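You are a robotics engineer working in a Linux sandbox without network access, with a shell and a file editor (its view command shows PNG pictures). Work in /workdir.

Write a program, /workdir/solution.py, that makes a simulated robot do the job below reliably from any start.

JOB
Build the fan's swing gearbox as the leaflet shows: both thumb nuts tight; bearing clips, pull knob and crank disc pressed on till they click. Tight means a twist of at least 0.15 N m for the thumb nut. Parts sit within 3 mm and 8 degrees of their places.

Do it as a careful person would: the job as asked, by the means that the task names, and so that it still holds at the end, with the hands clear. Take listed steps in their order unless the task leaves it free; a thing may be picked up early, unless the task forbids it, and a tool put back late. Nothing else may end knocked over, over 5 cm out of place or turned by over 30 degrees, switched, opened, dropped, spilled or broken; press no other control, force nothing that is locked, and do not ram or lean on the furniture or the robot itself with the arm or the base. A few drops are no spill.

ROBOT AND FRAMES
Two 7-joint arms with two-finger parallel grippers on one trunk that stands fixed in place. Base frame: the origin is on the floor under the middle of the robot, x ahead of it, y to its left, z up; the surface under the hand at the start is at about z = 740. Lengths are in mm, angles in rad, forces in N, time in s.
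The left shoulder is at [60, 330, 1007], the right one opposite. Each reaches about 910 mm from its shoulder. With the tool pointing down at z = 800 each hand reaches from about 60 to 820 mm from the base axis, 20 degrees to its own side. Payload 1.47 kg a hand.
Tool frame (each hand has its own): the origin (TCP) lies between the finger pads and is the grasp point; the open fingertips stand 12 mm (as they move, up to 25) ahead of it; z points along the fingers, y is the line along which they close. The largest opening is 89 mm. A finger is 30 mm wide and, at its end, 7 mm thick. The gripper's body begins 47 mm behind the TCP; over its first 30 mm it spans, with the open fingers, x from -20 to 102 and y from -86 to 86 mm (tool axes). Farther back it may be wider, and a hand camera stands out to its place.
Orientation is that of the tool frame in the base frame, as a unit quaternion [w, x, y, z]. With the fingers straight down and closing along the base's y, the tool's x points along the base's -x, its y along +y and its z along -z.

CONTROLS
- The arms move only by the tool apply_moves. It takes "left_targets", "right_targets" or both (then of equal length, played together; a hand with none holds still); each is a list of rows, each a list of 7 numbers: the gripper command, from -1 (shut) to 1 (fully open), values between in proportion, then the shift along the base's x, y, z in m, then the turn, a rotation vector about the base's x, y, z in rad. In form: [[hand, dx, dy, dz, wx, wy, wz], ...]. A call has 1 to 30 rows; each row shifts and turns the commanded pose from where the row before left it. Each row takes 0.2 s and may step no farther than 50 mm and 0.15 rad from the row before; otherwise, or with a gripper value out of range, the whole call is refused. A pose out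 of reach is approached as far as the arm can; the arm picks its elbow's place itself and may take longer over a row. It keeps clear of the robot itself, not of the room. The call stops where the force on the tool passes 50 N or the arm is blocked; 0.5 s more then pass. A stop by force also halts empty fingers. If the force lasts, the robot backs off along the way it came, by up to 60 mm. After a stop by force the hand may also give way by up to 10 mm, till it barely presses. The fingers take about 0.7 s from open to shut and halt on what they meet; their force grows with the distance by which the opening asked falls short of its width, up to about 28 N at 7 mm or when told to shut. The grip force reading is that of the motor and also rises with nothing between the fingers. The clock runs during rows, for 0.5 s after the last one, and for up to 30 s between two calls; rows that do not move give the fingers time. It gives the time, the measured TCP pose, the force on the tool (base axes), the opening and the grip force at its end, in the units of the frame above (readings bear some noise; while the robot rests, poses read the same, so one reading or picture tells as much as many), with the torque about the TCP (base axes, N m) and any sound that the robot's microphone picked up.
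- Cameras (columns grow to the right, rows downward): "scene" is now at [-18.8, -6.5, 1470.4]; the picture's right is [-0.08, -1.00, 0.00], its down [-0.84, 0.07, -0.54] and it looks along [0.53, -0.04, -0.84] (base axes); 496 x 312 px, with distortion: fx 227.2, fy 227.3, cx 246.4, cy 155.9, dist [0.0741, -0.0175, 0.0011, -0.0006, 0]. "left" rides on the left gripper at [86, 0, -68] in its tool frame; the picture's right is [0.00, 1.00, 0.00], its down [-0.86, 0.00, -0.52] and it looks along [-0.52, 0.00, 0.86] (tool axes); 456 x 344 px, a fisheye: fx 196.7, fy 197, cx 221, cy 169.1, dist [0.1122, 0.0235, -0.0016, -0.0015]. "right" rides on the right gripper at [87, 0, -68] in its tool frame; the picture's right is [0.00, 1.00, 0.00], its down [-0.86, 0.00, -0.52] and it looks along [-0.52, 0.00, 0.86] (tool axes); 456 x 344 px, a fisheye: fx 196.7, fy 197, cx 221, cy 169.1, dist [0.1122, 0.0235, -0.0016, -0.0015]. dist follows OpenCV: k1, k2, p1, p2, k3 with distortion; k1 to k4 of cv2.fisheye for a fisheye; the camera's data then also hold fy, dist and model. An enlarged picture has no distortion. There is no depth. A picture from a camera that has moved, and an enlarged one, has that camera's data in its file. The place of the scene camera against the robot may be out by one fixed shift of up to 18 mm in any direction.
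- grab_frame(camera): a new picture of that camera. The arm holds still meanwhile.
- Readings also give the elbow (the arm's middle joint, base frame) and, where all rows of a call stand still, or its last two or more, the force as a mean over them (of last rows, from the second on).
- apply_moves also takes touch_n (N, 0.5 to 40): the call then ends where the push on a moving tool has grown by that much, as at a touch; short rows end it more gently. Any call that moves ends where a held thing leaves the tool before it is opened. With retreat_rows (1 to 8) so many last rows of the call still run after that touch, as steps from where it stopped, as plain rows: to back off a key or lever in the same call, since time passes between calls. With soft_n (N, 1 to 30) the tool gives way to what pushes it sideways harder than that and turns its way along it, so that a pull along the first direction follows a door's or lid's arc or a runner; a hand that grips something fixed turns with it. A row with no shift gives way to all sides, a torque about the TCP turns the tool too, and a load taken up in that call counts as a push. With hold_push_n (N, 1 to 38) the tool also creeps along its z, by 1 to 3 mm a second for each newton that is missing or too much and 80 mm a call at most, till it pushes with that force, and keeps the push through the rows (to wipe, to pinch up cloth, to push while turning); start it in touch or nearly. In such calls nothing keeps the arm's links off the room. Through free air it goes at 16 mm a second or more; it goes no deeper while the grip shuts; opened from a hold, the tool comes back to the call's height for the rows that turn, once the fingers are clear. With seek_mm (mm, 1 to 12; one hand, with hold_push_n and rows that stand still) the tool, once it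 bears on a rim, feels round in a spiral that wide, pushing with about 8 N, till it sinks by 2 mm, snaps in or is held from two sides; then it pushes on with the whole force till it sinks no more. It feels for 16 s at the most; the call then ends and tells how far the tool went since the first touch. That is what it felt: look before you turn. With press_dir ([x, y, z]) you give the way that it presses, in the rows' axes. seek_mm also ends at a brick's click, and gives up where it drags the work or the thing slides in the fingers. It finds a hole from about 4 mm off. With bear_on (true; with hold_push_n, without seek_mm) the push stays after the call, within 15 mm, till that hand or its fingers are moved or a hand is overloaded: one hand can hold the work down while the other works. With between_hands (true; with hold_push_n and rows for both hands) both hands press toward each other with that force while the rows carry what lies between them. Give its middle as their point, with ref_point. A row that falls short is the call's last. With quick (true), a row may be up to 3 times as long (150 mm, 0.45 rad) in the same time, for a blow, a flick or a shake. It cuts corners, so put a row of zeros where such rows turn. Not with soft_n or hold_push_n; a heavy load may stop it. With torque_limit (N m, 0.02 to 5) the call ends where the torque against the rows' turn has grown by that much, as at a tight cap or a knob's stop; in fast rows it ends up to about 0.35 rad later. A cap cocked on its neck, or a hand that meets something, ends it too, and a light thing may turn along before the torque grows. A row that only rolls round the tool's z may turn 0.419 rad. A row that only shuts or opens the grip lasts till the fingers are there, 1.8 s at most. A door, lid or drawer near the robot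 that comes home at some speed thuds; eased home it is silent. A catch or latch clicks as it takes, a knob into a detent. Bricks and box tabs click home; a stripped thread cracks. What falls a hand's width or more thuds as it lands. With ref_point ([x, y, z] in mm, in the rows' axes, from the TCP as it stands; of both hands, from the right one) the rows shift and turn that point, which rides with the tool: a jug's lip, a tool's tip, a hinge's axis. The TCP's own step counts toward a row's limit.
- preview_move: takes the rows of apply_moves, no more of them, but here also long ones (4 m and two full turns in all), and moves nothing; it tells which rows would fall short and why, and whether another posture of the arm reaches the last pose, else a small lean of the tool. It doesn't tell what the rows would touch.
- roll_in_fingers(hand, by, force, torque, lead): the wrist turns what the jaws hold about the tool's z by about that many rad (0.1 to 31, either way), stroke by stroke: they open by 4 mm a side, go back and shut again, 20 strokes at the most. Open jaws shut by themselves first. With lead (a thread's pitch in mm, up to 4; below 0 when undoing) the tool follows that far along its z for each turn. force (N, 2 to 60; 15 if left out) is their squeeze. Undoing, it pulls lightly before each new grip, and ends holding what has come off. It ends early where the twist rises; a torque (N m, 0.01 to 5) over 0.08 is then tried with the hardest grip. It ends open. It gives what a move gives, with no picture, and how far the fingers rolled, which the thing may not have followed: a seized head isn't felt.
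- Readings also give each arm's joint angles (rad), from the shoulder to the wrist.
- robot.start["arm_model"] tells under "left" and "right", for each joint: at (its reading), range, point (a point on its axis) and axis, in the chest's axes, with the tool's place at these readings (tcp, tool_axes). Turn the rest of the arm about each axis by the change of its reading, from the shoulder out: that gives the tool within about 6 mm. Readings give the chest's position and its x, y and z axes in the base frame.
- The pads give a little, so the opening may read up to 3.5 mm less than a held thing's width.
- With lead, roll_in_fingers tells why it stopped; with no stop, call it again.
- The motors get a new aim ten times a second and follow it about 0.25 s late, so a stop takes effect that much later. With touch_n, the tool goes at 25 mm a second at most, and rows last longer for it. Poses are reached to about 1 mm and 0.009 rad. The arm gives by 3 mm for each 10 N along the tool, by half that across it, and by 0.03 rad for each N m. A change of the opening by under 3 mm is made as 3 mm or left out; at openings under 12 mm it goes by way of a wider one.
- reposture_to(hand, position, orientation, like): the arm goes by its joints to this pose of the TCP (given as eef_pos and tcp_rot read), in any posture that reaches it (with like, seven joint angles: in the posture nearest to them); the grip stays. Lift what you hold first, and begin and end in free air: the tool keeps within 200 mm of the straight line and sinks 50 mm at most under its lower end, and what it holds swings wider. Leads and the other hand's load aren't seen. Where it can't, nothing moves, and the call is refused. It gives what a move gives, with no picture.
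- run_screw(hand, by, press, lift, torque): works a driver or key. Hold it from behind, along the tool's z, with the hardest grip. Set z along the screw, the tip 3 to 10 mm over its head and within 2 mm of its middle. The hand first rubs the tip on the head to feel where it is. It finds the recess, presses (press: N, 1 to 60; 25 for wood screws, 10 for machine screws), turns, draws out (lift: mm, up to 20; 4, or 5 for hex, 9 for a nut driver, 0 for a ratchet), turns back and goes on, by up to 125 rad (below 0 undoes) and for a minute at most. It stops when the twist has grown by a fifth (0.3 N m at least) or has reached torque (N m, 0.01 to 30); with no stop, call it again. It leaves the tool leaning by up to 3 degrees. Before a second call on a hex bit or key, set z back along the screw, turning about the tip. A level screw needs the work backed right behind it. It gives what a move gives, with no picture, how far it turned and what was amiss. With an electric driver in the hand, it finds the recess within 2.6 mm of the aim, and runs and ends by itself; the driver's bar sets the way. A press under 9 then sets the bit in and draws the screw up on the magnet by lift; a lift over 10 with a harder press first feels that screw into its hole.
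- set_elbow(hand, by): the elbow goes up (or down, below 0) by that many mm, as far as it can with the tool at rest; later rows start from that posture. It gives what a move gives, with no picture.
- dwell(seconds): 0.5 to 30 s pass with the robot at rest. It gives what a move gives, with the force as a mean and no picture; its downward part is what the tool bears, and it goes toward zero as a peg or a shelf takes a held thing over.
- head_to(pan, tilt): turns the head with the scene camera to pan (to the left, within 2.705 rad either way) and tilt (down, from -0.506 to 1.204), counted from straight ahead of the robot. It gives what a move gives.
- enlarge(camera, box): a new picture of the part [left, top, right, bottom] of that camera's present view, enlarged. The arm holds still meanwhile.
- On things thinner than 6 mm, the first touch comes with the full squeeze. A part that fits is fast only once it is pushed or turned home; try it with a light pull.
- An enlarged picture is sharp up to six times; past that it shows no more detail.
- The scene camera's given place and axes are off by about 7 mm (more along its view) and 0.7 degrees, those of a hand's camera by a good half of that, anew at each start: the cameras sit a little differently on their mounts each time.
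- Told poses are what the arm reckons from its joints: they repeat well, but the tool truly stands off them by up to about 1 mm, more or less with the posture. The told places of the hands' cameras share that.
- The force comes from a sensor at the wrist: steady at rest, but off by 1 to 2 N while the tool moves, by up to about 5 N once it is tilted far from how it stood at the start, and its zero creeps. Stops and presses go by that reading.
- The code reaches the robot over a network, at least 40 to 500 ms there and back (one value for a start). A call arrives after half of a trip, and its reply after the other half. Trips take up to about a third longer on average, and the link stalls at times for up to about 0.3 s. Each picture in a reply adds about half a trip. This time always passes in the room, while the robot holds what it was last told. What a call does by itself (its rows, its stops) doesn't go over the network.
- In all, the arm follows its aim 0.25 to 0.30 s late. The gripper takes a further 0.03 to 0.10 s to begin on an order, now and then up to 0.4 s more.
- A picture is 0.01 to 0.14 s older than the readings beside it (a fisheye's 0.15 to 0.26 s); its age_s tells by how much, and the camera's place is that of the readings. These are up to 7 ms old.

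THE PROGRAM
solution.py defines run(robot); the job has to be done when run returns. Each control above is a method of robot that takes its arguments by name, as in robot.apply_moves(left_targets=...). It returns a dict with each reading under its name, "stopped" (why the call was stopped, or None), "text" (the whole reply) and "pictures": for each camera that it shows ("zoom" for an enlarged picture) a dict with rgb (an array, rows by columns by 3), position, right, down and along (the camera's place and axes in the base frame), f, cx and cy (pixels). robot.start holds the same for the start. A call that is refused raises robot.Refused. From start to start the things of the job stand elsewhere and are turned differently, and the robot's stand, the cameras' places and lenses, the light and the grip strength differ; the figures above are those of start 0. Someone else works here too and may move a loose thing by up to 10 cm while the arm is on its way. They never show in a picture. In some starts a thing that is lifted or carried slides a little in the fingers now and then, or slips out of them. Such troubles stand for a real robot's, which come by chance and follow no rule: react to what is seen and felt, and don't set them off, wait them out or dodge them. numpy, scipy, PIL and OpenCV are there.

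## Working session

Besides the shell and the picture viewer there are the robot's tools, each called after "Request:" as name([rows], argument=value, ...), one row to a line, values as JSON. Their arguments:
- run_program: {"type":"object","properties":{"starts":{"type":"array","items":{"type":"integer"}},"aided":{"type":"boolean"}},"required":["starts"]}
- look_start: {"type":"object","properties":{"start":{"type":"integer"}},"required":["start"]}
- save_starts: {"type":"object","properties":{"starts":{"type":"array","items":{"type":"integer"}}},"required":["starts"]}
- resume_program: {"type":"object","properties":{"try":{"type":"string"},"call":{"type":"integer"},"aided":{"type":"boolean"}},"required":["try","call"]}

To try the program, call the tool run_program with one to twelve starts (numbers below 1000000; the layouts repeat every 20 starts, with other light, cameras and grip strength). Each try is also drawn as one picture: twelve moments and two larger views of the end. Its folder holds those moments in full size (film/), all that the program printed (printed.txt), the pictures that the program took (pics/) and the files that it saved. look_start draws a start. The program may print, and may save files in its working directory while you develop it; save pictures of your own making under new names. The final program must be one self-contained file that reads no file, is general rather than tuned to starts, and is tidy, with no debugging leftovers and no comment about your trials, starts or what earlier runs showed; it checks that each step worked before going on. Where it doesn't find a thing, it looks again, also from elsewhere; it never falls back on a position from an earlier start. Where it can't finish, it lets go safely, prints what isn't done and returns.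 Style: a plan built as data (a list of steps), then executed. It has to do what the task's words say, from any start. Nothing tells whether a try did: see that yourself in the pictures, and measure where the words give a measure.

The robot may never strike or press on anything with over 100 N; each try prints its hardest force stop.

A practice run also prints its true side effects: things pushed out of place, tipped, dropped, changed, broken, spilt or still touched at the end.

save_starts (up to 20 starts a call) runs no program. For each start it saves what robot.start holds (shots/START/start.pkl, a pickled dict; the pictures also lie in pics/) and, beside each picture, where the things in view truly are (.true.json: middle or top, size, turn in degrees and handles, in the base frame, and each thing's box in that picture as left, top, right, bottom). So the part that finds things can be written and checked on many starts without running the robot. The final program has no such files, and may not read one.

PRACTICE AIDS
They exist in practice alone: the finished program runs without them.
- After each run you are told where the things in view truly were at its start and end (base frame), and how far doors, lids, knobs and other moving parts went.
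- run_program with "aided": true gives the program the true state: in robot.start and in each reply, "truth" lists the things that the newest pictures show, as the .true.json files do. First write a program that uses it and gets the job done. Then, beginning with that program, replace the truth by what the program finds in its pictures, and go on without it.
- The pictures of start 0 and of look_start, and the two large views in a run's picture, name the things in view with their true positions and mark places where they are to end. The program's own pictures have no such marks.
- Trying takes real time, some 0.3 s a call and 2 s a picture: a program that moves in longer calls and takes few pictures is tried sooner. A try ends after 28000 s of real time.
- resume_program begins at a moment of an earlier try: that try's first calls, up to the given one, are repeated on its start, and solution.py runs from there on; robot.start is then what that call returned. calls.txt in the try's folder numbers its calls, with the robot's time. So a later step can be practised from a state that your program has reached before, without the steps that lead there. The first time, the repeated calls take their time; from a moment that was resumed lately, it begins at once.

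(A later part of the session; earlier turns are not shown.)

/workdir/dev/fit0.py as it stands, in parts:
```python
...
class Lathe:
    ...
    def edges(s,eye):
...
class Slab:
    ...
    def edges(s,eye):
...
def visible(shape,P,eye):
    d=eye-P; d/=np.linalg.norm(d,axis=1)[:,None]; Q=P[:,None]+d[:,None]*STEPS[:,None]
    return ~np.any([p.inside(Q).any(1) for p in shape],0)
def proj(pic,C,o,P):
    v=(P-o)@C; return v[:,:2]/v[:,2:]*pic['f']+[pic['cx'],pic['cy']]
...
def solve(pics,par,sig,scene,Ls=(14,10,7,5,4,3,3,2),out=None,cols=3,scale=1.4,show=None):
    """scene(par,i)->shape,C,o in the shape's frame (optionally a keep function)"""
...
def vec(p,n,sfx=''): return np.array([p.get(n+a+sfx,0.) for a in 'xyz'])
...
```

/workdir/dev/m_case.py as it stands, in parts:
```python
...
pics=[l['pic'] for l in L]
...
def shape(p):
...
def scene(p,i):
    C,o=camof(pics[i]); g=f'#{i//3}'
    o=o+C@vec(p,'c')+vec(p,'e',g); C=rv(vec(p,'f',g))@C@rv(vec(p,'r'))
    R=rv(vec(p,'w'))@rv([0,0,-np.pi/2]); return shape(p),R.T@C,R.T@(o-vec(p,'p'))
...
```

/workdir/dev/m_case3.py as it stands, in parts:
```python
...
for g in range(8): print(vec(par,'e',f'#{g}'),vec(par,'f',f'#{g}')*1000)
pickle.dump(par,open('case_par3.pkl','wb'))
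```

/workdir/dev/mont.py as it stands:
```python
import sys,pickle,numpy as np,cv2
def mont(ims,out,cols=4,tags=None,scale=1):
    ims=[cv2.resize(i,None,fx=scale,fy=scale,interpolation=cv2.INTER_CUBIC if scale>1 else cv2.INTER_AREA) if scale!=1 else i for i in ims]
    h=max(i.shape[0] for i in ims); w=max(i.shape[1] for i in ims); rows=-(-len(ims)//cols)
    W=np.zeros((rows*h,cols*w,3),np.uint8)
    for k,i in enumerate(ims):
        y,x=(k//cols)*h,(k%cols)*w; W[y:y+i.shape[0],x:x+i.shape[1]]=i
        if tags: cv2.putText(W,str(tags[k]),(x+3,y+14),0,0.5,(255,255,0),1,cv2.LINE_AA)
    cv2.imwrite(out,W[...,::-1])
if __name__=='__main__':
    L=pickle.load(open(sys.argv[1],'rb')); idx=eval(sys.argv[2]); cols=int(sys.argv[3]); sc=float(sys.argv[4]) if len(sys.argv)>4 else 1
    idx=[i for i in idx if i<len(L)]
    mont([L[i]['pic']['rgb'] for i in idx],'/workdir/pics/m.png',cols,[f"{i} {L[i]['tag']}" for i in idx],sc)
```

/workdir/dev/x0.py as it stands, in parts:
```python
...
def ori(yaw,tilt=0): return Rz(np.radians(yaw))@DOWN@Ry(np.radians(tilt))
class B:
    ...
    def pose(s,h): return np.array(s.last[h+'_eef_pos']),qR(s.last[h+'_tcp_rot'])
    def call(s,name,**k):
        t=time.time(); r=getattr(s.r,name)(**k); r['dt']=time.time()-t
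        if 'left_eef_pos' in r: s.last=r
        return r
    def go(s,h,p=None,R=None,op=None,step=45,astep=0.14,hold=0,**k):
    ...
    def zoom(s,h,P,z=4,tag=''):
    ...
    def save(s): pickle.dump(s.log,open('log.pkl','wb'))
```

```bash
cd /workdir; sed -i 's|        r=s.call(.enlarge.,camera=h,box|        u=np.clip(u,228/z+.01,456-228/z-.01) if z>1 else 228; w=np.clip(w,172/z+.01,344-172/z-.01) if z>1 else 172\n&|' dev/x0.py
cat dev/x0.py > solution.py; cat >> solution.py <<'E'
def run(robot):
    b=B(robot)
    b.go('right',[400,-330,950],ori(0))
    b.go('left',[450,200,900],ori(-90))
    R=ori(-90,-50); b.go('left',np.array([450,-60,900])-R@[-35,0,125],R,hold=3)
    for yaw,o in((0,88.8),(-45,88.8),(-90,88.8),(-90,40),(-90,10),(-135,10),(-180,10),(-225,40),(-270,20)):
        b.go('right',[450,-60,900],ori(yaw),op=o,hold=8)
        b.zoom('left',[450,-60,905],3.5,f'grip {yaw} {o}'); b.log[-1]['other']=(*b.pose('right'),b.last['right_opening'])
    R=ori(-90,-59); b.go('left',np.array([450,-60,1010])-R@[-100,0,260],R,hold=3)
    for yaw,o in((-270,88.8),(-180,30),(-90,30)):
        b.go('right',[450,-60,900],ori(yaw),op=o,hold=8)
        b.zoom('left',[450,-60,1030],2.0,f'grip {yaw} {o}'); b.log[-1]['other']=(*b.pose('right'),b.last['right_opening'])
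    b.go('left',[450,350,950],ori(-90))
    for yaw,p in((-20,[480,-120,900]),(-20,[480,60,960])):
        b.go('right',p,ori(yaw,-45),op=88.8,hold=3)
        b.zoom('right',[720,-50,860],1.0,'leaflet')
    b.go('right',[560,-150,830],ori(-20,-30),op=88.8,hold=3)
    b.zoom('right',[685,-200,780],3,'leaflet')
    b.save()
E
```

```text
(no output)
```

Request:
run_program(starts=[0], aided=true)

```text
start 0: the program ran to its end; ended at 61 s after 35 calls; force stops 0; side effects: none; picture: runs/008_start0/film.png
truly, at the start (base frame, mm): steel worm middle [498.0, 210.0, 753.0], turned -137.0 degrees; long steel axle middle [562.0, 209.0, 775.0], turned -90.0 degrees; long steel axle middle [562.0, 165.0, 775.0], turned -90.0 degrees; white worm wheel middle [298.0, -33.0, 756.0], turned 173.0 degrees; yellow double gear middle [418.0, 13.0, 760.0], turned 26.0 degrees; gear spacer middle [418.0, 80.0, 756.0], turned -167.0 degrees; large red gear middle [352.0, -195.0, 757.0], turned -90.0 degrees; clutch sleeve middle [271.0, 23.0, 749.0], turned -90.0 degrees; gear cover middle [464.0, -275.0, 761.0], turned -8.0 degrees; bearing clip middle [412.0, -119.0, 752.0], turned -126.0 degrees; bearing clip middle [513.0, 323.0, 752.0], turned -143.0 degrees; thumb nut middle [640.0, -142.0, 746.0], turned -89.0 degrees; thumb nut middle [552.0, -36.0, 754.0], turned 124.0 degrees; pull knob middle [324.0, -102.0, 758.0], turned -137.0 degrees; crank disc middle [571.0, -134.0, 757.0], turned -93.0 degrees; gear case middle [487.0, -50.0, 774.0], turned -90.0 degrees
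truly, at the end (base frame, mm): steel worm middle [498.0, 210.0, 753.0], turned -137.0 degrees; long steel axle middle [562.0, 209.0, 775.0], turned -90.0 degrees; long steel axle middle [562.0, 165.0, 775.0], turned -90.0 degrees; white worm wheel middle [298.0, -33.0, 756.0], turned 173.0 degrees; yellow double gear middle [418.0, 13.0, 760.0], turned 26.0 degrees; gear spacer middle [418.0, 80.0, 756.0], turned -167.0 degrees; large red gear middle [352.0, -195.0, 757.0], turned -90.0 degrees; clutch sleeve middle [271.0, 23.0, 749.0], turned -90.0 degrees; gear cover middle [464.0, -275.0, 761.0], turned -8.0 degrees; bearing clip middle [412.0, -119.0, 752.0], turned -126.0 degrees; bearing clip middle [513.0, 323.0, 752.0], turned -143.0 degrees; thumb nut middle [640.0, -142.0, 746.0], turned -89.0 degrees; thumb nut middle [552.0, -36.0, 754.0], turned 124.0 degrees; pull knob middle [324.0, -102.0, 758.0], turned -137.0 degrees; crank disc middle [571.0, -134.0, 757.0], turned -93.0 degrees; gear case middle [487.0, -50.0, 774.0], turned -90.0 degrees
```

```bash
cd /workdir; d=$(ls -d runs/* | tail -1); echo $d; python3 dev/mont.py $d/log.pkl "[0,1,2,4,5,6,9,10,11,12,13,14]" 4
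```

```text
runs/008_start0
```

View /workdir/pics/m.png

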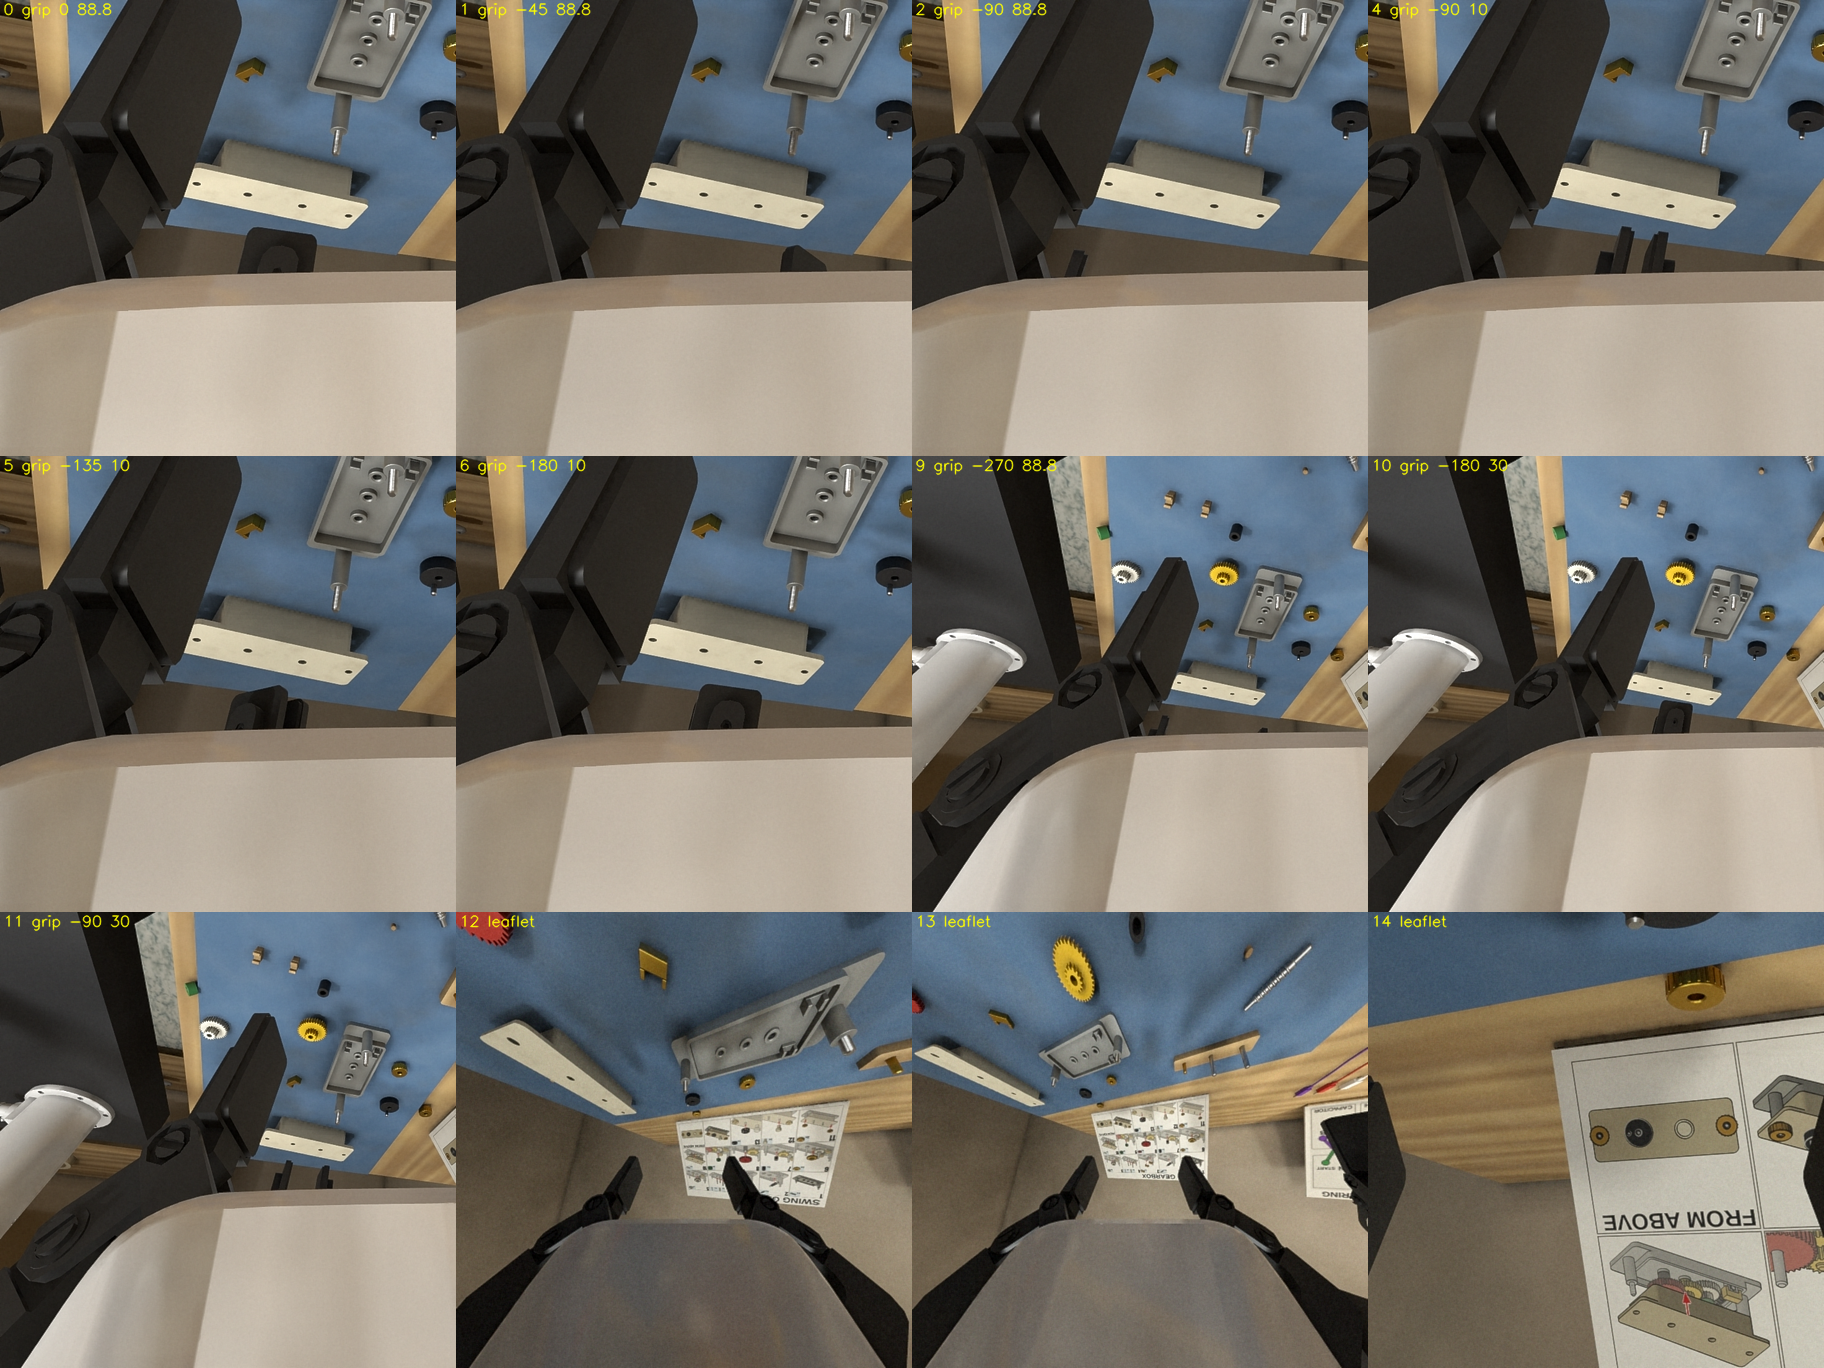

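```bash
cd /workdir/dev; cat > m_left.py <<'E'
import m_case
from m_case import *
L=pickle.load(open('/workdir/runs/006_start0/log.pkl','rb'))
pics[:]=[l['pic'] for l in L[:6]]
par0=pickle.load(open('case_par3.pkl','rb')); par0={k:v for k,v in par0.items() if '#' not in k}
best=None
import itertools
def score(par):
    s=0
    for i,pic in enumerate(pics):
        sh,C,o=scene(par,i)
        if 'P' not in pic: P,T=edges(sh,o); pic['P']=P[visible(sh,P,o)]; e=cv2.Canny(cv2.GaussianBlur(pic['rgb'],(0,0),1),20,40); pic['dt']=np.minimum(cv2.distanceTransform(255-e,2,3),4)
        uv=np.clip(np.round(proj(pic,C,o,pic['P'])).astype(int),0,455); s+=pic['dt'][uv[:,1],uv[:,0]].mean()
    return s
c=min(itertools.product(range(-8,9,2),repeat=3),key=lambda c:score({**par0,'cx':c[0],'cy':c[1],'cz':c[2],'rx':0,'ry':0,'rz':0,'py':-50})); print(c)
par={**par0,'cx':c[0],'cy':c[1],'cz':c[2],'rx':0,'ry':0,'rz':0,'py':-50}; sig={}
for a in 'xyz': sig['c'+a]=40; sig['r'+a]=.1; sig['p'+a]=30; sig['w'+a]=.01
par=solve(pics,par,sig,scene,Ls=(8,8,6,6,5,4,3,3,2,2))
print(vec(par,'c'),vec(par,'r')*1000,vec(par,'p'),vec(par,'w')*1000)
L=pickle.load(open('/workdir/runs/008_start0/log.pkl','rb'))
for i in(0,9,12): print(L[i]['p'],L[i]['R'].ravel())
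E
python3 m_left.py | tail -n +9; head -8 ../runs/008_start0/calls.txt; python3 - <<'E'
import pickle,numpy as np,sys
from scipy.spatial.transform import Rotation as Rot
np.set_printoptions(precision=3,suppress=True,linewidth=170)
for s in(0,):
  d=pickle.load(open(f'/workdir/shots/{s}/start.pkl','rb'))
  for h in('left','right'):
    m=d['arm_model'][h]; R=np.eye(3);t=np.zeros(3)
    for q,p,a in zip(m['at'],np.array(m['point']),np.array(m['axis'])):
        print((R@p+t).round(1),R@a,end=';'); Q=Rot.from_rotvec(-q*a/np.linalg.norm(a)).as_matrix(); t=t+R@(p-Q@p); R=R@Q
    print('\n',R@m['tcp']+t,(R@np.array(m['tool_axes']).T).ravel())
E
```

```text
(0, 0, 0)
res [0.76 0.22 0.55 0.29 0.33 0.51]
[-1.21 -1.31  1.27] [-0.6   1.46  9.96] [487.19 -49.71 747.02] [ 1.48  0.09 -2.52]
[450.1 200.5 922.6] [-0.33  0.94 -0.    0.94  0.33 -0.02 -0.02 -0.01 -1.  ]
[448.9 200.4 924.7] [-0.32  0.95  0.    0.95  0.32 -0.03 -0.03 -0.01 -1.  ]
[ 479.7 -120.8  899.7] [-0.67  0.34  0.66  0.24  0.94 -0.25 -0.71 -0.   -0.71]
1 1.6 s apply_moves
2 4.6 s apply_moves
3 5.5 s apply_moves
4 9.2 s apply_moves
5 9.4 s enlarge
6 12.9 s apply_moves
7 13.1 s enlarge
8 16.7 s apply_moves
[ 60. 330.   0.] [ 0.  0. -1.];[ 60. 330.   0.] [-0.  1.  0.];[ 60. 330. 293.] [-0.  0. -1.];[112.5 329.9 293. ] [-0.  1.  0.];[ 34.9 330.  635.5] [-0.  0. -1.];[ 34.9 330.  635.5] [-0.  1.  0.];[-41.  329.9 732.5] [-0.  0. -1.];
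 [-41.017 329.86  882.311] [-1.  0.  0. -0. -1. -0.  0. -0.  1.]
[  60. -330.    0.] [0. 0. 1.];[  60. -330.    0.] [0. 1. 0.];[  60.  -330.   293.1] [ 0. -0.  1.];[ 112.5 -330.   293. ] [0. 1. 0.];[  35.  -329.9  635.5] [ 0. -0.  1.];[  35.  -329.9  635.5] [0. 1. 0.];[ -41.1 -330.   732.5] [-0. -0.  1.];
 [ -41.111 -329.947  882.288] [-1. -0. -0.  0. -1. -0. -0. -0.  1.]
```

```bash
cd /workdir; mkdir -p src; cat > src/a_base.py <<'E'
"""Builds the fan's swing gearbox as its leaflet shows.

The job is the list PLAN at the end of this file. For each step the part is found with the
hand cameras, stood upright if need be, gripped, measured in the fingers, put in its seat by
touch, and checked. Lengths are in mm, forces in N, angles in rad; poses are 4 x 4 matrices.
"""
import itertools
from dataclasses import dataclass, field
from functools import lru_cache

import cv2
import numpy as np
from scipy.spatial.transform import Rotation

DEG = np.pi / 180
X, Y, Z = np.eye(3)


class Setback(Exception):
    """One attempt at a step went wrong; the step may be tried again."""


class CannotFinish(Exception):
    """The job cannot go on."""


# ---------------------------------------------------------------- geometry

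def turn(vector):
    """The pose that only turns, by a rotation vector."""
    pose = np.eye(4)
    pose[:3, :3] = cv2.Rodrigues(np.asarray(vector, float))[0]
    return pose


def shift(vector):
    """The pose that only shifts."""
    pose = np.eye(4)
    pose[:3, 3] = vector
    return pose


def inverse(pose):
    back = np.eye(4)
    back[:3, :3] = pose[:3, :3].T
    back[:3, 3] = -pose[:3, 3] @ pose[:3, :3]
    return back


def carry(pose, points):
    """Points of a pose's own frame, in the frame that the pose is given in."""
    return np.asarray(points, float) @ pose[:3, :3].T + pose[:3, 3]


def rotvec(pose):
    return Rotation.from_matrix(pose[:3, :3]).as_rotvec()


def norm(vectors):
    return np.sqrt(np.square(vectors).sum(-1))


def unit(vectors):
    return vectors / (norm(vectors)[..., None] + 1e-12)


def wrap(angle):
    return (angle + np.pi) % (2 * np.pi) - np.pi


def heading(vector):
    return np.arctan2(vector[1], vector[0])


def angle_between(a, b):
    return np.arctan2(norm(np.cross(a, b)), np.dot(a, b))


def swing(a, b):
    """The smallest turn that brings direction a to direction b."""
    axis = np.cross(a, b)
    if norm(axis) < 1e-6:
        axis = np.cross(a, np.eye(3)[np.argmin(np.abs(a))])
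    return turn(unit(axis) * angle_between(a, b))


def with_point_at(pose, point, place):
    """The pose shifted so that a point of its own frame comes to a place."""
    return shift(np.asarray(place, float) - carry(pose, point)) @ pose


def attitude(yaw, tilt=0.0):
    """The tool pointing down. At yaw 0 its camera is on the robot's side; tilt raises the camera."""
    return turn(Z * yaw) @ turn(Y * (np.pi + tilt))


E
cat > src/b_kin.py <<'E'
# ---------------------------------------------------------------- the arms' kinematics
# Written for the right arm; the left one is its mirror image.

SHOULDER = np.array([60.0, -330.0, 1007.0])
UPPER_ARM = np.array([52.5, 0.0, 293.0])
FOREARM = np.array([-77.5, 0.0, 342.5])
WRIST_TO_TOOL = np.array([-76.0, 0.0, 247.0])
JOINT_RANGE = np.array([[-3.054, 3.054], [-2.024, 2.059], [-3.054, 3.054], [0.55, 3.159],
                        [-3.054, 3.054], [-1.658, 3.106], [-3.054, 3.054]])
MIRROR = {"right": np.eye(4), "left": np.diag([1.0, -1.0, 1.0, 1.0])}


def about(axis, angles):
    """One rotation matrix for each angle, about axis 1 (y) or 2 (z)."""
    a, b = (axis + 1) % 3, (axis + 2) % 3
    out = np.zeros((len(angles), 3, 3))
    out[:, axis, axis] = 1
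    out[:, a, a] = out[:, b, b] = np.cos(angles)
    out[:, b, a] = np.sin(angles)
    out[:, a, b] = -np.sin(angles)
    return out


def links(side, joints):
    """The elbows, wrists and tool poses for rows of joint angles."""
    q = np.atleast_2d(joints).T
    upper = about(2, q[0]) @ about(1, q[1]) @ about(2, q[2])
    fore = upper @ about(1, q[3])
    hand = fore @ about(2, q[4]) @ about(1, q[5])
    elbow = SHOULDER + upper @ UPPER_ARM
    wrist = elbow + fore @ FOREARM
    tool = np.tile(np.eye(4), (q.shape[1], 1, 1))
    tool[:, :3, :3] = hand @ about(2, q[6] + np.pi)
    tool[:, :3, 3] = wrist + hand @ WRIST_TO_TOOL
    mirror = MIRROR[side]
    return carry(mirror, elbow), carry(mirror, wrist), mirror @ tool @ mirror


def best_posture(side, pose, near=None):
    """The easiest joint angles for a tool pose and their strain, or (None, inf) out of reach."""
    pose = MIRROR[side] @ pose @ MIRROR[side]
    q7 = np.tile(np.linspace(-2.95, 2.95, 500), 2)
    flipped = np.arange(1000) >= 500
    hand = pose[:3, :3] @ about(2, np.pi - q7)
    reach = pose[:3, 3] - hand @ WRIST_TO_TOOL - SHOULDER
    a, b = norm(UPPER_ARM), norm(FOREARM)
    bend = (norm(reach) ** 2 - a * a - b * b) / (2 * a * b)
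    q4 = np.arccos(np.clip(bend, -1, 1)) + angle_between(UPPER_ARM, FOREARM)
    back4 = -(about(1, -q4) @ UPPER_ARM + FOREARM)
    back6 = -np.einsum("nij,ni->nj", hand, reach)
    sine = -back6[:, 1] / back4[:, 0]
    q5 = np.arcsin(np.clip(sine, -1, 1))
    q5 = wrap(np.where(flipped, np.pi - q5, q5))
    q6 = wrap(np.arctan2(np.cos(q5) * back4[:, 0], back4[:, 2]) - np.arctan2(back6[:, 0], back6[:, 2]))
    upper = hand @ about(1, -q6) @ about(2, -q5) @ about(1, -q4)
    q = np.c_[np.arctan2(upper[:, 1, 2], upper[:, 0, 2]), np.arccos(np.clip(upper[:, 2, 2], -1, 1)),
              np.arctan2(upper[:, 2, 1], -upper[:, 2, 0]), q4, q5, q6, q7]
    elbow = upper @ UPPER_ARM
    outward = unit(np.cross(reach, Z))
    swivel = np.arctan2((elbow * outward).sum(1), (elbow * np.cross(outward, unit(reach))).sum(1))
    slack = np.minimum(q - JOINT_RANGE[:, 0], JOINT_RANGE[:, 1] - q)
    strain = (2 * (swivel - 0.4) ** 2 + 0.1 * q5 ** 2 + np.minimum(q6 - 0.2, 0) ** 2
              + 8 * np.square(np.maximum(0.45 - slack, 0)).sum(1))
    valid = ((np.abs(bend) < 1) & (np.abs(sine) < 1) & (slack.min(1) > 0.08)
             & (swivel > -0.3) & (swivel < 1.3) & (np.abs(q5) < 2.3))
    if not valid.any():
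        return None, np.inf
    change = 0 if near is None else 0.03 * np.square(q - near).sum(1)
    best = np.argmin(np.where(valid, strain + change, np.inf))
    return q[best], strain[best]


E
cat src/a_base.py src/b_kin.py > /tmp/k.py; cat >> /tmp/k.py <<'E'
import time
np.set_printoptions(precision=2,suppress=True,linewidth=170)
print(links('left',[0.497, -0.208, -0.232, 2.175, -0.051, 1.169, -2.854]))
t=time.time()
for h,p,y,tl in (('right',(487,-50,800),-180,0),('right',(637,75,800),-90,0),('right',(230,-260,770),-180,0),('left',(450,0,770),90,62),('left',(450,0,770),180,62),('left',(450,0,770),-90,-50),('left',(620,100,770),0,0)):
    T=shift(p)@attitude(y*DEG,tl*DEG); q,s=best_posture(h,T); print(q,s,q is not None and np.abs(links(h,q)[2][0]-T).max())
print(time.time()-t)
E
python3 /tmp/k.py
cat src/a_base.py src/b_kin.py dev/x0.py > solution.py; cat >> solution.py <<'E'
def run(robot):
    np.set_printoptions(precision=2,suppress=True,linewidth=170)
    b=B(robot)
    def rp(h,p,R):
        T=shift(p); T[:3,:3]=R; q,s=best_posture(h,T,np.array(b.last[h+'_joint angles'])); x,y,z,w=Rot.from_matrix(R).as_quat(); t=b.last['time_s']; dq=np.abs(q-b.last[h+'_joint angles']).max()
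        try: r=b.call('reposture_to',hand=h,position=[float(v) for v in p],orientation=[w,x,y,z],like=[float(v) for v in q])
        except robot.Refused as e: print('refused',e,q); return
        print(h,np.array(r[h+'_eef_pos'])-p,np.abs(q-r[h+'_joint angles']).max().round(2),round(dq,2),round(r['time_s']-t,1),round(r['dt'],1),r['stopped'],[l for l in r['text'].split('\n') if not l.startswith(('left_','right_','chest','head','time'))])
    rp('right',[400,-330,950],ori(-30))
    rp('left',[450,200,900],ori(-90))
    R=ori(-90,-50); rp('left',np.array([450,-60,900])-R@[-35,0,125],R)
    for yaw,o in((0,88.8),(-45,88.8),(-90,88.8),(-90,40),(-90,10),(-135,10),(-180,10),(-225,40),(-270,20)):
        rp('right',[450,-60,900],ori(yaw)); b.go('right',op=o,hold=8)
        b.zoom('left',[450,-60,905],3.5,f'grip {yaw} {o}'); b.log[-1]['other']=(*b.pose('right'),b.last['right_opening'])
    R=ori(-90,-59); rp('left',np.array([450,-60,1010])-R@[-100,0,260],R)
    for yaw,o in((-270,88.8),(-180,30),(-90,30)):
        rp('right',[450,-60,900],ori(yaw)); b.go('right',op=o,hold=8)
        b.zoom('left',[450,-60,1030],2.0,f'grip {yaw} {o}'); b.log[-1]['other']=(*b.pose('right'),b.last['right_opening'])
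    rp('left',[250,500,1000],ori(-180))
    for y,t in((-90,62),(-90,-30),(-135,62),(-135,-30),(-180,62),(-180,-30),(-45,62),(-225,62),(-270,62)): rp('right',[450,-60,880],ori(y,t))
    b.save()
E
```

```text
(array([[  56.51,  345.62, 1304.24]]), array([[ 388.76,  250.65, 1241.75]]), array([[[ -1.  ,   0.  ,   0.  , 461.71],
        [  0.  ,   1.  ,  -0.  , 228.76],
        [ -0.  ,  -0.  ,  -1.  , 994.8 ],
        [  0.  ,   0.  ,   0.  ,   1.  ]]]))
[-0.18  0.53  0.8   2.05 -0.54  0.79  0.95] 0.030432559500559484 1.9184653865522705e-13
[ 0.44  1.1   0.39  0.87 -0.37  1.22 -0.82] 0.15232672870606656 1.1368683772161603e-13
[-1.09  0.42  1.78  2.83  2.29 -0.57 -1.67] 1.2407732247475698 2.842170943040401e-14
[-0.38  0.71  0.82  2.25  1.49  0.54 -2.74] 0.38533832093556275 2.932312355157572e-16
[ 0.24  0.61  0.75  2.37 -2.11  1.24  2.63] 0.44905502193465163 1.3500311979441904e-13
[-0.32  0.63  0.86  2.26  1.34  0.35  0.66] 0.1895506971416368 5.684341886080801e-13
[-0.05  0.79  0.55  1.62 -0.5   0.88 -2.45] 0.02580447531453657 2.842170943040401e-14
0.00805807113647461
```

Request:
run_program(starts=[0], aided=true)

```text
start 0: the program ran to its end; ended at 106 s after 50 calls; force stops 0; side effects: none; picture: runs/009_start0/film.png
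truly, at the start (base frame, mm): steel worm middle [498.0, 210.0, 753.0], turned -137.0 degrees; long steel axle middle [562.0, 209.0, 775.0], turned -90.0 degrees; long steel axle middle [562.0, 165.0, 775.0], turned -90.0 degrees; white worm wheel middle [298.0, -33.0, 756.0], turned 173.0 degrees; yellow double gear middle [418.0, 13.0, 760.0], turned 26.0 degrees; gear spacer middle [418.0, 80.0, 756.0], turned -167.0 degrees; large red gear middle [352.0, -195.0, 757.0], turned -90.0 degrees; clutch sleeve middle [271.0, 23.0, 749.0], turned -90.0 degrees; gear cover middle [464.0, -275.0, 761.0], turned -8.0 degrees; bearing clip middle [412.0, -119.0, 752.0], turned -126.0 degrees; bearing clip middle [513.0, 323.0, 752.0], turned -143.0 degrees; thumb nut middle [640.0, -142.0, 746.0], turned -89.0 degrees; thumb nut middle [552.0, -36.0, 754.0], turned 124.0 degrees; pull knob middle [324.0, -102.0, 758.0], turned -137.0 degrees; crank disc middle [571.0, -134.0, 757.0], turned -93.0 degrees; gear case middle [487.0, -50.0, 774.0], turned -90.0 degrees
truly, at the end (base frame, mm): steel worm middle [498.0, 210.0, 753.0], turned -137.0 degrees; long steel axle middle [562.0, 209.0, 775.0], turned -90.0 degrees; long steel axle middle [562.0, 165.0, 775.0], turned -90.0 degrees; white worm wheel middle [298.0, -33.0, 756.0], turned 173.0 degrees; yellow double gear middle [418.0, 13.0, 760.0], turned 26.0 degrees; gear spacer middle [418.0, 80.0, 756.0], turned -167.0 degrees; large red gear middle [352.0, -195.0, 757.0], turned -90.0 degrees; clutch sleeve middle [271.0, 23.0, 749.0], turned -90.0 degrees; gear cover middle [464.0, -275.0, 761.0], turned -8.0 degrees; bearing clip middle [412.0, -119.0, 752.0], turned -126.0 degrees; bearing clip middle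 [513.0, 323.0, 752.0], turned -143.0 degrees; thumb nut middle [640.0, -142.0, 746.0], turned -89.0 degrees; thumb nut middle [552.0, -36.0, 754.0], turned 124.0 degrees; pull knob middle [325.0, -103.0, 758.0], turned -48.0 degrees; crank disc middle [571.0, -134.0, 757.0], turned -93.0 degrees; gear case middle [487.0, -48.0, 774.0], turned -90.0 degrees
right [-0.3 -0.1  0.2] 0.1 3.64 4.8 3.0 None []
left [ 0.3 -0.4 -0.2] 0.01 5.06 6.6 3.8 None []
left [-0.4  -0.45  0.36] 0.01 1.07 2.1 1.3 None []
right [0.1 0.  0.2] 0.01 1.52 2.6 1.6 None []
right [0.  0.  0.1] 0.02 0.77 1.9 1.2 None []
right [ 0.  -0.1  0. ] 0.03 0.79 2.1 1.1 None []
right [ 0.  -0.1  0.1] 0.02 0.04 1.1 0.6 None []
right [0.  0.2 0.2] 0.02 0.02 1.1 0.6 None []
right [0.2 0.3 0.2] 0.03 0.8 1.9 1.2 None []
right [ 0.   0.4 -0.2] 0.04 0.81 2.0 1.0 None []
right [-0.1  0.   0.1] 0.07 0.81 1.9 1.1 None []
right [-0.4  0.3  0.2] 0.07 0.84 2.0 1.2 None []
left [-0.1   0.03  0.11] 0.06 0.79 2.2 1.2 None []
right [-0.3  0.1  0.2] 0.07 0.07 0.8 0.5 None []
right [0.  0.2 0.1] 0.04 1.51 2.9 1.6 None []
right [ 0.3 -0.3  0.1] 0.02 1.53 2.9 1.7 None []
left [-0.2  0.1 -0.1] 0.05 1.35 2.6 1.6 None []
right [ 0.   0.2 -0.1] 0.0 1.7 2.8 1.9 None []
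right [0.5 0.  0.2] 0.04 1.91 3.0 1.9 None []
right [-0.2 -0.5  0. ] 0.03 2.46 3.7 2.5 None []
right [0.  0.4 0.3] 0.01 2.61 3.8 3.9 None []
right [-0.2  0.3  0.4] 0.01 2.29 3.4 2.3 None []
right [ 0.3  0.2 -0.6] 0.01 1.89 3.0 1.9 None []
right [-0.3  0.   0. ] 0.01 2.94 4.2 2.7 None []
right [0.2 0.2 0.2] 0.05 4.8 6.2 3.8 None []
right [0.  0.1 0.1] 0.05 0.73 1.8 1.4 None []
```

```bash
cd /workdir; d=$(ls -d runs/* | tail -1); echo $d; head -n 8 $d/printed.txt; python3 dev/mont.py $d/log.pkl "[0,1,2,4,5,9,10,11]" 4
```

```text
runs/009_start0
right [-0.3 -0.1  0.2] 0.1 3.64 4.8 3.0 None []
left [ 0.3 -0.4 -0.2] 0.01 5.06 6.6 3.8 None []
left [-0.4  -0.45  0.36] 0.01 1.07 2.1 1.3 None []
right [0.1 0.  0.2] 0.01 1.52 2.6 1.6 None []
right [0.  0.  0.1] 0.02 0.77 1.9 1.2 None []
right [ 0.  -0.1  0. ] 0.03 0.79 2.1 1.1 None []
right [ 0.  -0.1  0.1] 0.02 0.04 1.1 0.6 None []
right [0.  0.2 0.2] 0.02 0.02 1.1 0.6 None []
```

View /workdir/pics/m.png

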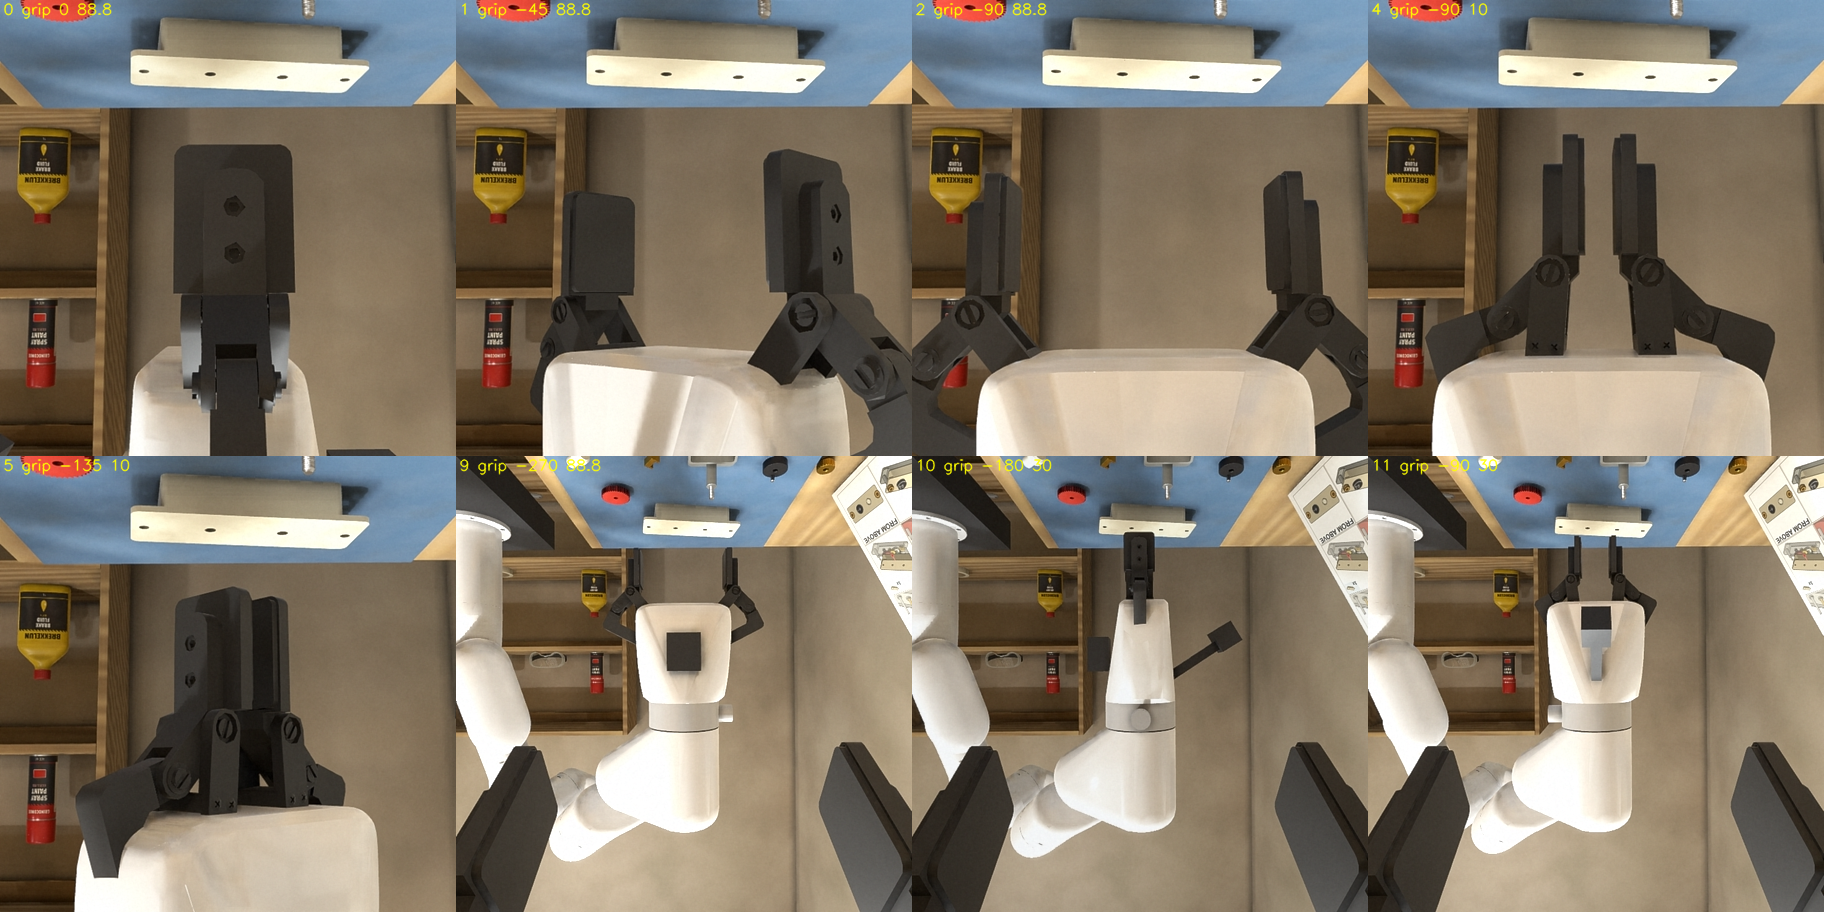

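```bash
cd /workdir; cat >> dev/x0.py <<'E'
def extra(r): return [l for l in r['text'].split('\n') if not l.startswith(('left_','right_','chest','head','time','right joints','left joints'))]
def rp(b,h,p,R):
    T=shift(p); T[:3,:3]=R; q,s=best_posture(h,T,np.array(b.last[h+'_joint angles'])); x,y,z,w=Rot.from_matrix(R).as_quat()
    return b.call('reposture_to',hand=h,position=[float(v) for v in p],orientation=[w,x,y,z],like=[float(v) for v in q])
def tipz(o): return np.sqrt(55**2-(o/2-8.93)**2)-30.04
E
cat src/a_base.py src/b_kin.py dev/x0.py > solution.py; cat >> solution.py <<'E'
def run(robot):
    np.set_printoptions(precision=2,suppress=True,linewidth=170)
    b=B(robot); F=open('out.txt','w')
    def tr(n): return [(t['centre'],t['yaw'],t['tilt']) for t in b.last['truth'] if n in t['name']]
    def st(h,tag,*n): print(tag,b.last['time_s'],b.last[h+'_eef_pos'],b.last[h+'_ft_force'],b.last[h+'_opening'],b.last[h+'_gripper_force'],extra(b.last),*[tr(x) for x in n],file=F,flush=True)
    h='right'
    rp(b,'left',[300,450,950],ori(-90))
    rp(b,h,[440,-60,880],ori(-90)); b.go(h,op=0); st(h,'above','case')
    b.go(h,[440,-60,785]); b.go(h,[440,-60,765],step=2,touch_n=2); st(h,'touch board')
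    b.call('dwell',seconds=.5); st(h,'dwell')
    b.go(h,[440,-60,777]); st(h,'up')
    b.go(h,[456,-60,777],step=2,touch_n=8); st(h,'push'); b.call('grab_frame',camera='scene');b.call('dwell',seconds=.5); st(h,'dwell','case')
    b.go(h,[440,-60,777]); b.go(h,[440,-60,880]); b.go(h,op=88.8); b.zoom(h,[487,-50,760],2);b.call('dwell',seconds=.5); st(h,'dwell','case')
    print([t['name'] for t in b.last['truth']],file=F)
    b.save(); F.close()
E
```

```text
(no output)
```

Request:
run_program(starts=[0], aided=true)

```text
start 0: the program ran to its end; ended at 25 s after 15 calls; force stops 0; side effects: none; picture: runs/010_start0/film.png
truly, at the start (base frame, mm): steel worm middle [498.0, 210.0, 753.0], turned -137.0 degrees; long steel axle middle [562.0, 209.0, 775.0], turned -90.0 degrees; long steel axle middle [562.0, 165.0, 775.0], turned -90.0 degrees; white worm wheel middle [298.0, -33.0, 756.0], turned 173.0 degrees; yellow double gear middle [418.0, 13.0, 760.0], turned 26.0 degrees; gear spacer middle [418.0, 80.0, 756.0], turned -167.0 degrees; large red gear middle [352.0, -195.0, 757.0], turned -90.0 degrees; clutch sleeve middle [271.0, 23.0, 749.0], turned -90.0 degrees; gear cover middle [464.0, -275.0, 761.0], turned -8.0 degrees; bearing clip middle [412.0, -119.0, 752.0], turned -126.0 degrees; bearing clip middle [513.0, 323.0, 752.0], turned -143.0 degrees; thumb nut middle [640.0, -142.0, 746.0], turned -89.0 degrees; thumb nut middle [552.0, -36.0, 754.0], turned 124.0 degrees; pull knob middle [324.0, -102.0, 758.0], turned -137.0 degrees; crank disc middle [571.0, -134.0, 757.0], turned -93.0 degrees; gear case middle [487.0, -50.0, 774.0], turned -90.0 degrees
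truly, at the end (base frame, mm): steel worm middle [498.0, 210.0, 753.0], turned -137.0 degrees; long steel axle middle [562.0, 209.0, 775.0], turned -90.0 degrees; short brass axle middle [562.0, 121.0, 765.0], turned -90.0 degrees; long steel axle middle [562.0, 165.0, 775.0], turned -90.0 degrees; white worm wheel middle [298.0, -33.0, 756.0], turned 173.0 degrees; yellow double gear middle [418.0, 13.0, 760.0], turned 26.0 degrees; gear spacer middle [418.0, 80.0, 756.0], turned -167.0 degrees; large red gear middle [352.0, -195.0, 757.0], turned -90.0 degrees; clutch sleeve middle [271.0, 23.0, 749.0], turned -91.0 degrees; gear cover middle [464.0, -275.0, 761.0], turned -8.0 degrees; bearing clip middle [412.0, -119.0, 752.0], turned -126.0 degrees; bearing clip middle [513.0, 323.0, 752.0], turned -143.0 degrees; thumb nut middle [640.0, -142.0, 746.0], turned -89.0 degrees; thumb nut middle [552.0, -36.0, 754.0], turned 124.0 degrees; pull knob middle [325.0, -103.0, 758.0], turned -48.0 degrees; crank disc middle [571.0, -134.0, 757.0], turned -93.0 degrees
STOP stopped in row 8 (right hand): the force on the tool changed by as much as was asked; the commanded pose now lies on the row's line, as far along as the tool got
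```

```bash
cd /workdir; d=$(ls -d runs/* | tail -1); echo $d; cat $d/out.txt; python3 - <<'E'
import pickle
for r in('004','006','009'):
    L=pickle.load(open(f'/workdir/runs/{r}_start0/log.pkl','rb')); prev={}
    for i,l in enumerate(L):
        for t in l['truth']:
            if t['name'] in('gear case','pull knob','white worm wheel'):
                v=(t['centre'],t['yaw'],t['tilt'])
                if prev.get(t['name'])!=v: print(r,i,t['name'],v); prev[t['name']]=v
E
```

```text
runs/010_start0
above 10.6 [439.8, -60.3, 880.1] [-0.2, 0.1, 0.3] 0.0 22.9 [] [([487.0, -50.0, 774.0], -90.0, 0)]
touch board 14.4 [440.6, -59.9, 772.7] [-0.1, 0.3, 0.5] 0.0 22.4 ["stopped in row 8 (right hand): the force on the tool changed by as much as was asked; the commanded pose now lies on the row's line, as far along as the tool got"]
dwell 15.5 [440.6, -59.9, 772.7] [0.0, 0.3, 0.6] 0.0 22.8 []
up 16.5 [440.7, -61.1, 776.7] [-0.3, -0.1, 0.5] 0.0 22.7 []
push 18.8 [454.3, -59.4, 777.3] [-3.7, -0.1, 2.0] 0.0 22.5 []
dwell 20.1 [454.3, -59.4, 777.3] [-3.1, -0.3, 2.0] 0.0 22.7 [] []
dwell 25.3 [440.2, -59.3, 880.3] [-0.1, -0.1, 0.3] 88.8 0.1 [] []
['steel worm', 'long steel axle', 'long steel axle', 'white worm wheel', 'yellow double gear', 'gear spacer', 'large red gear', 'clutch sleeve', 'gear cover', 'bearing clip', 'bearing clip', 'thumb nut', 'thumb nut', 'pull knob', 'crank disc', 'blue work board']
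004 0 white worm wheel ([298.0, -33.0, 756.0], 173.0, 0)
004 0 pull knob ([324.0, -102.0, 758.0], -137.0, 90)
004 10 white worm wheel ([364.0, -38.0, 756.0], -172.0, 0)
004 10 pull knob ([325.0, -103.0, 758.0], -48.0, 90)
004 11 white worm wheel ([385.0, -39.0, 756.0], -172.0, 0)
006 0 white worm wheel ([298.0, -33.0, 756.0], 173.0, 0)
006 0 pull knob ([324.0, -102.0, 758.0], -137.0, 90)
006 0 gear case ([487.0, -50.0, 774.0], -90.0, 0)
006 62 pull knob ([325.0, -103.0, 758.0], -48.0, 90)
009 0 white worm wheel ([298.0, -33.0, 756.0], 173.0, 0)
009 0 pull knob ([324.0, -102.0, 758.0], -137.0, 90)
009 0 gear case ([487.0, -50.0, 774.0], -90.0, 0)
```

```bash
cd /workdir/dev; cat > /tmp/t.py <<'E'
import m_case
from m_case import *
L=pickle.load(open('/workdir/runs/010_start0/log.pkl','rb'))
pics[:]=[l['pic'] for l in L]
par=pickle.load(open('case_par3.pkl','rb')); par={k:v for k,v in par.items() if '#' not in k}
solve(pics,par,{},scene,Ls=(3,),out='/workdir/pics/m.png',cols=1)
E
PYTHONPATH=. python3 /tmp/t.py | tail -1
```

```text
Traceback (most recent call last):
  File "/tmp/t.py", line 1, in <module>
    import m_case
  File "/workdir/dev/m_case.py", line 1, in <module>
    from fit0 import *
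  File "/workdir/dev/fit0.py", line 1, in <module>
    import numpy as np, cv2, pickle, sys
ModuleNotFoundError: No module named 'cv2'
```

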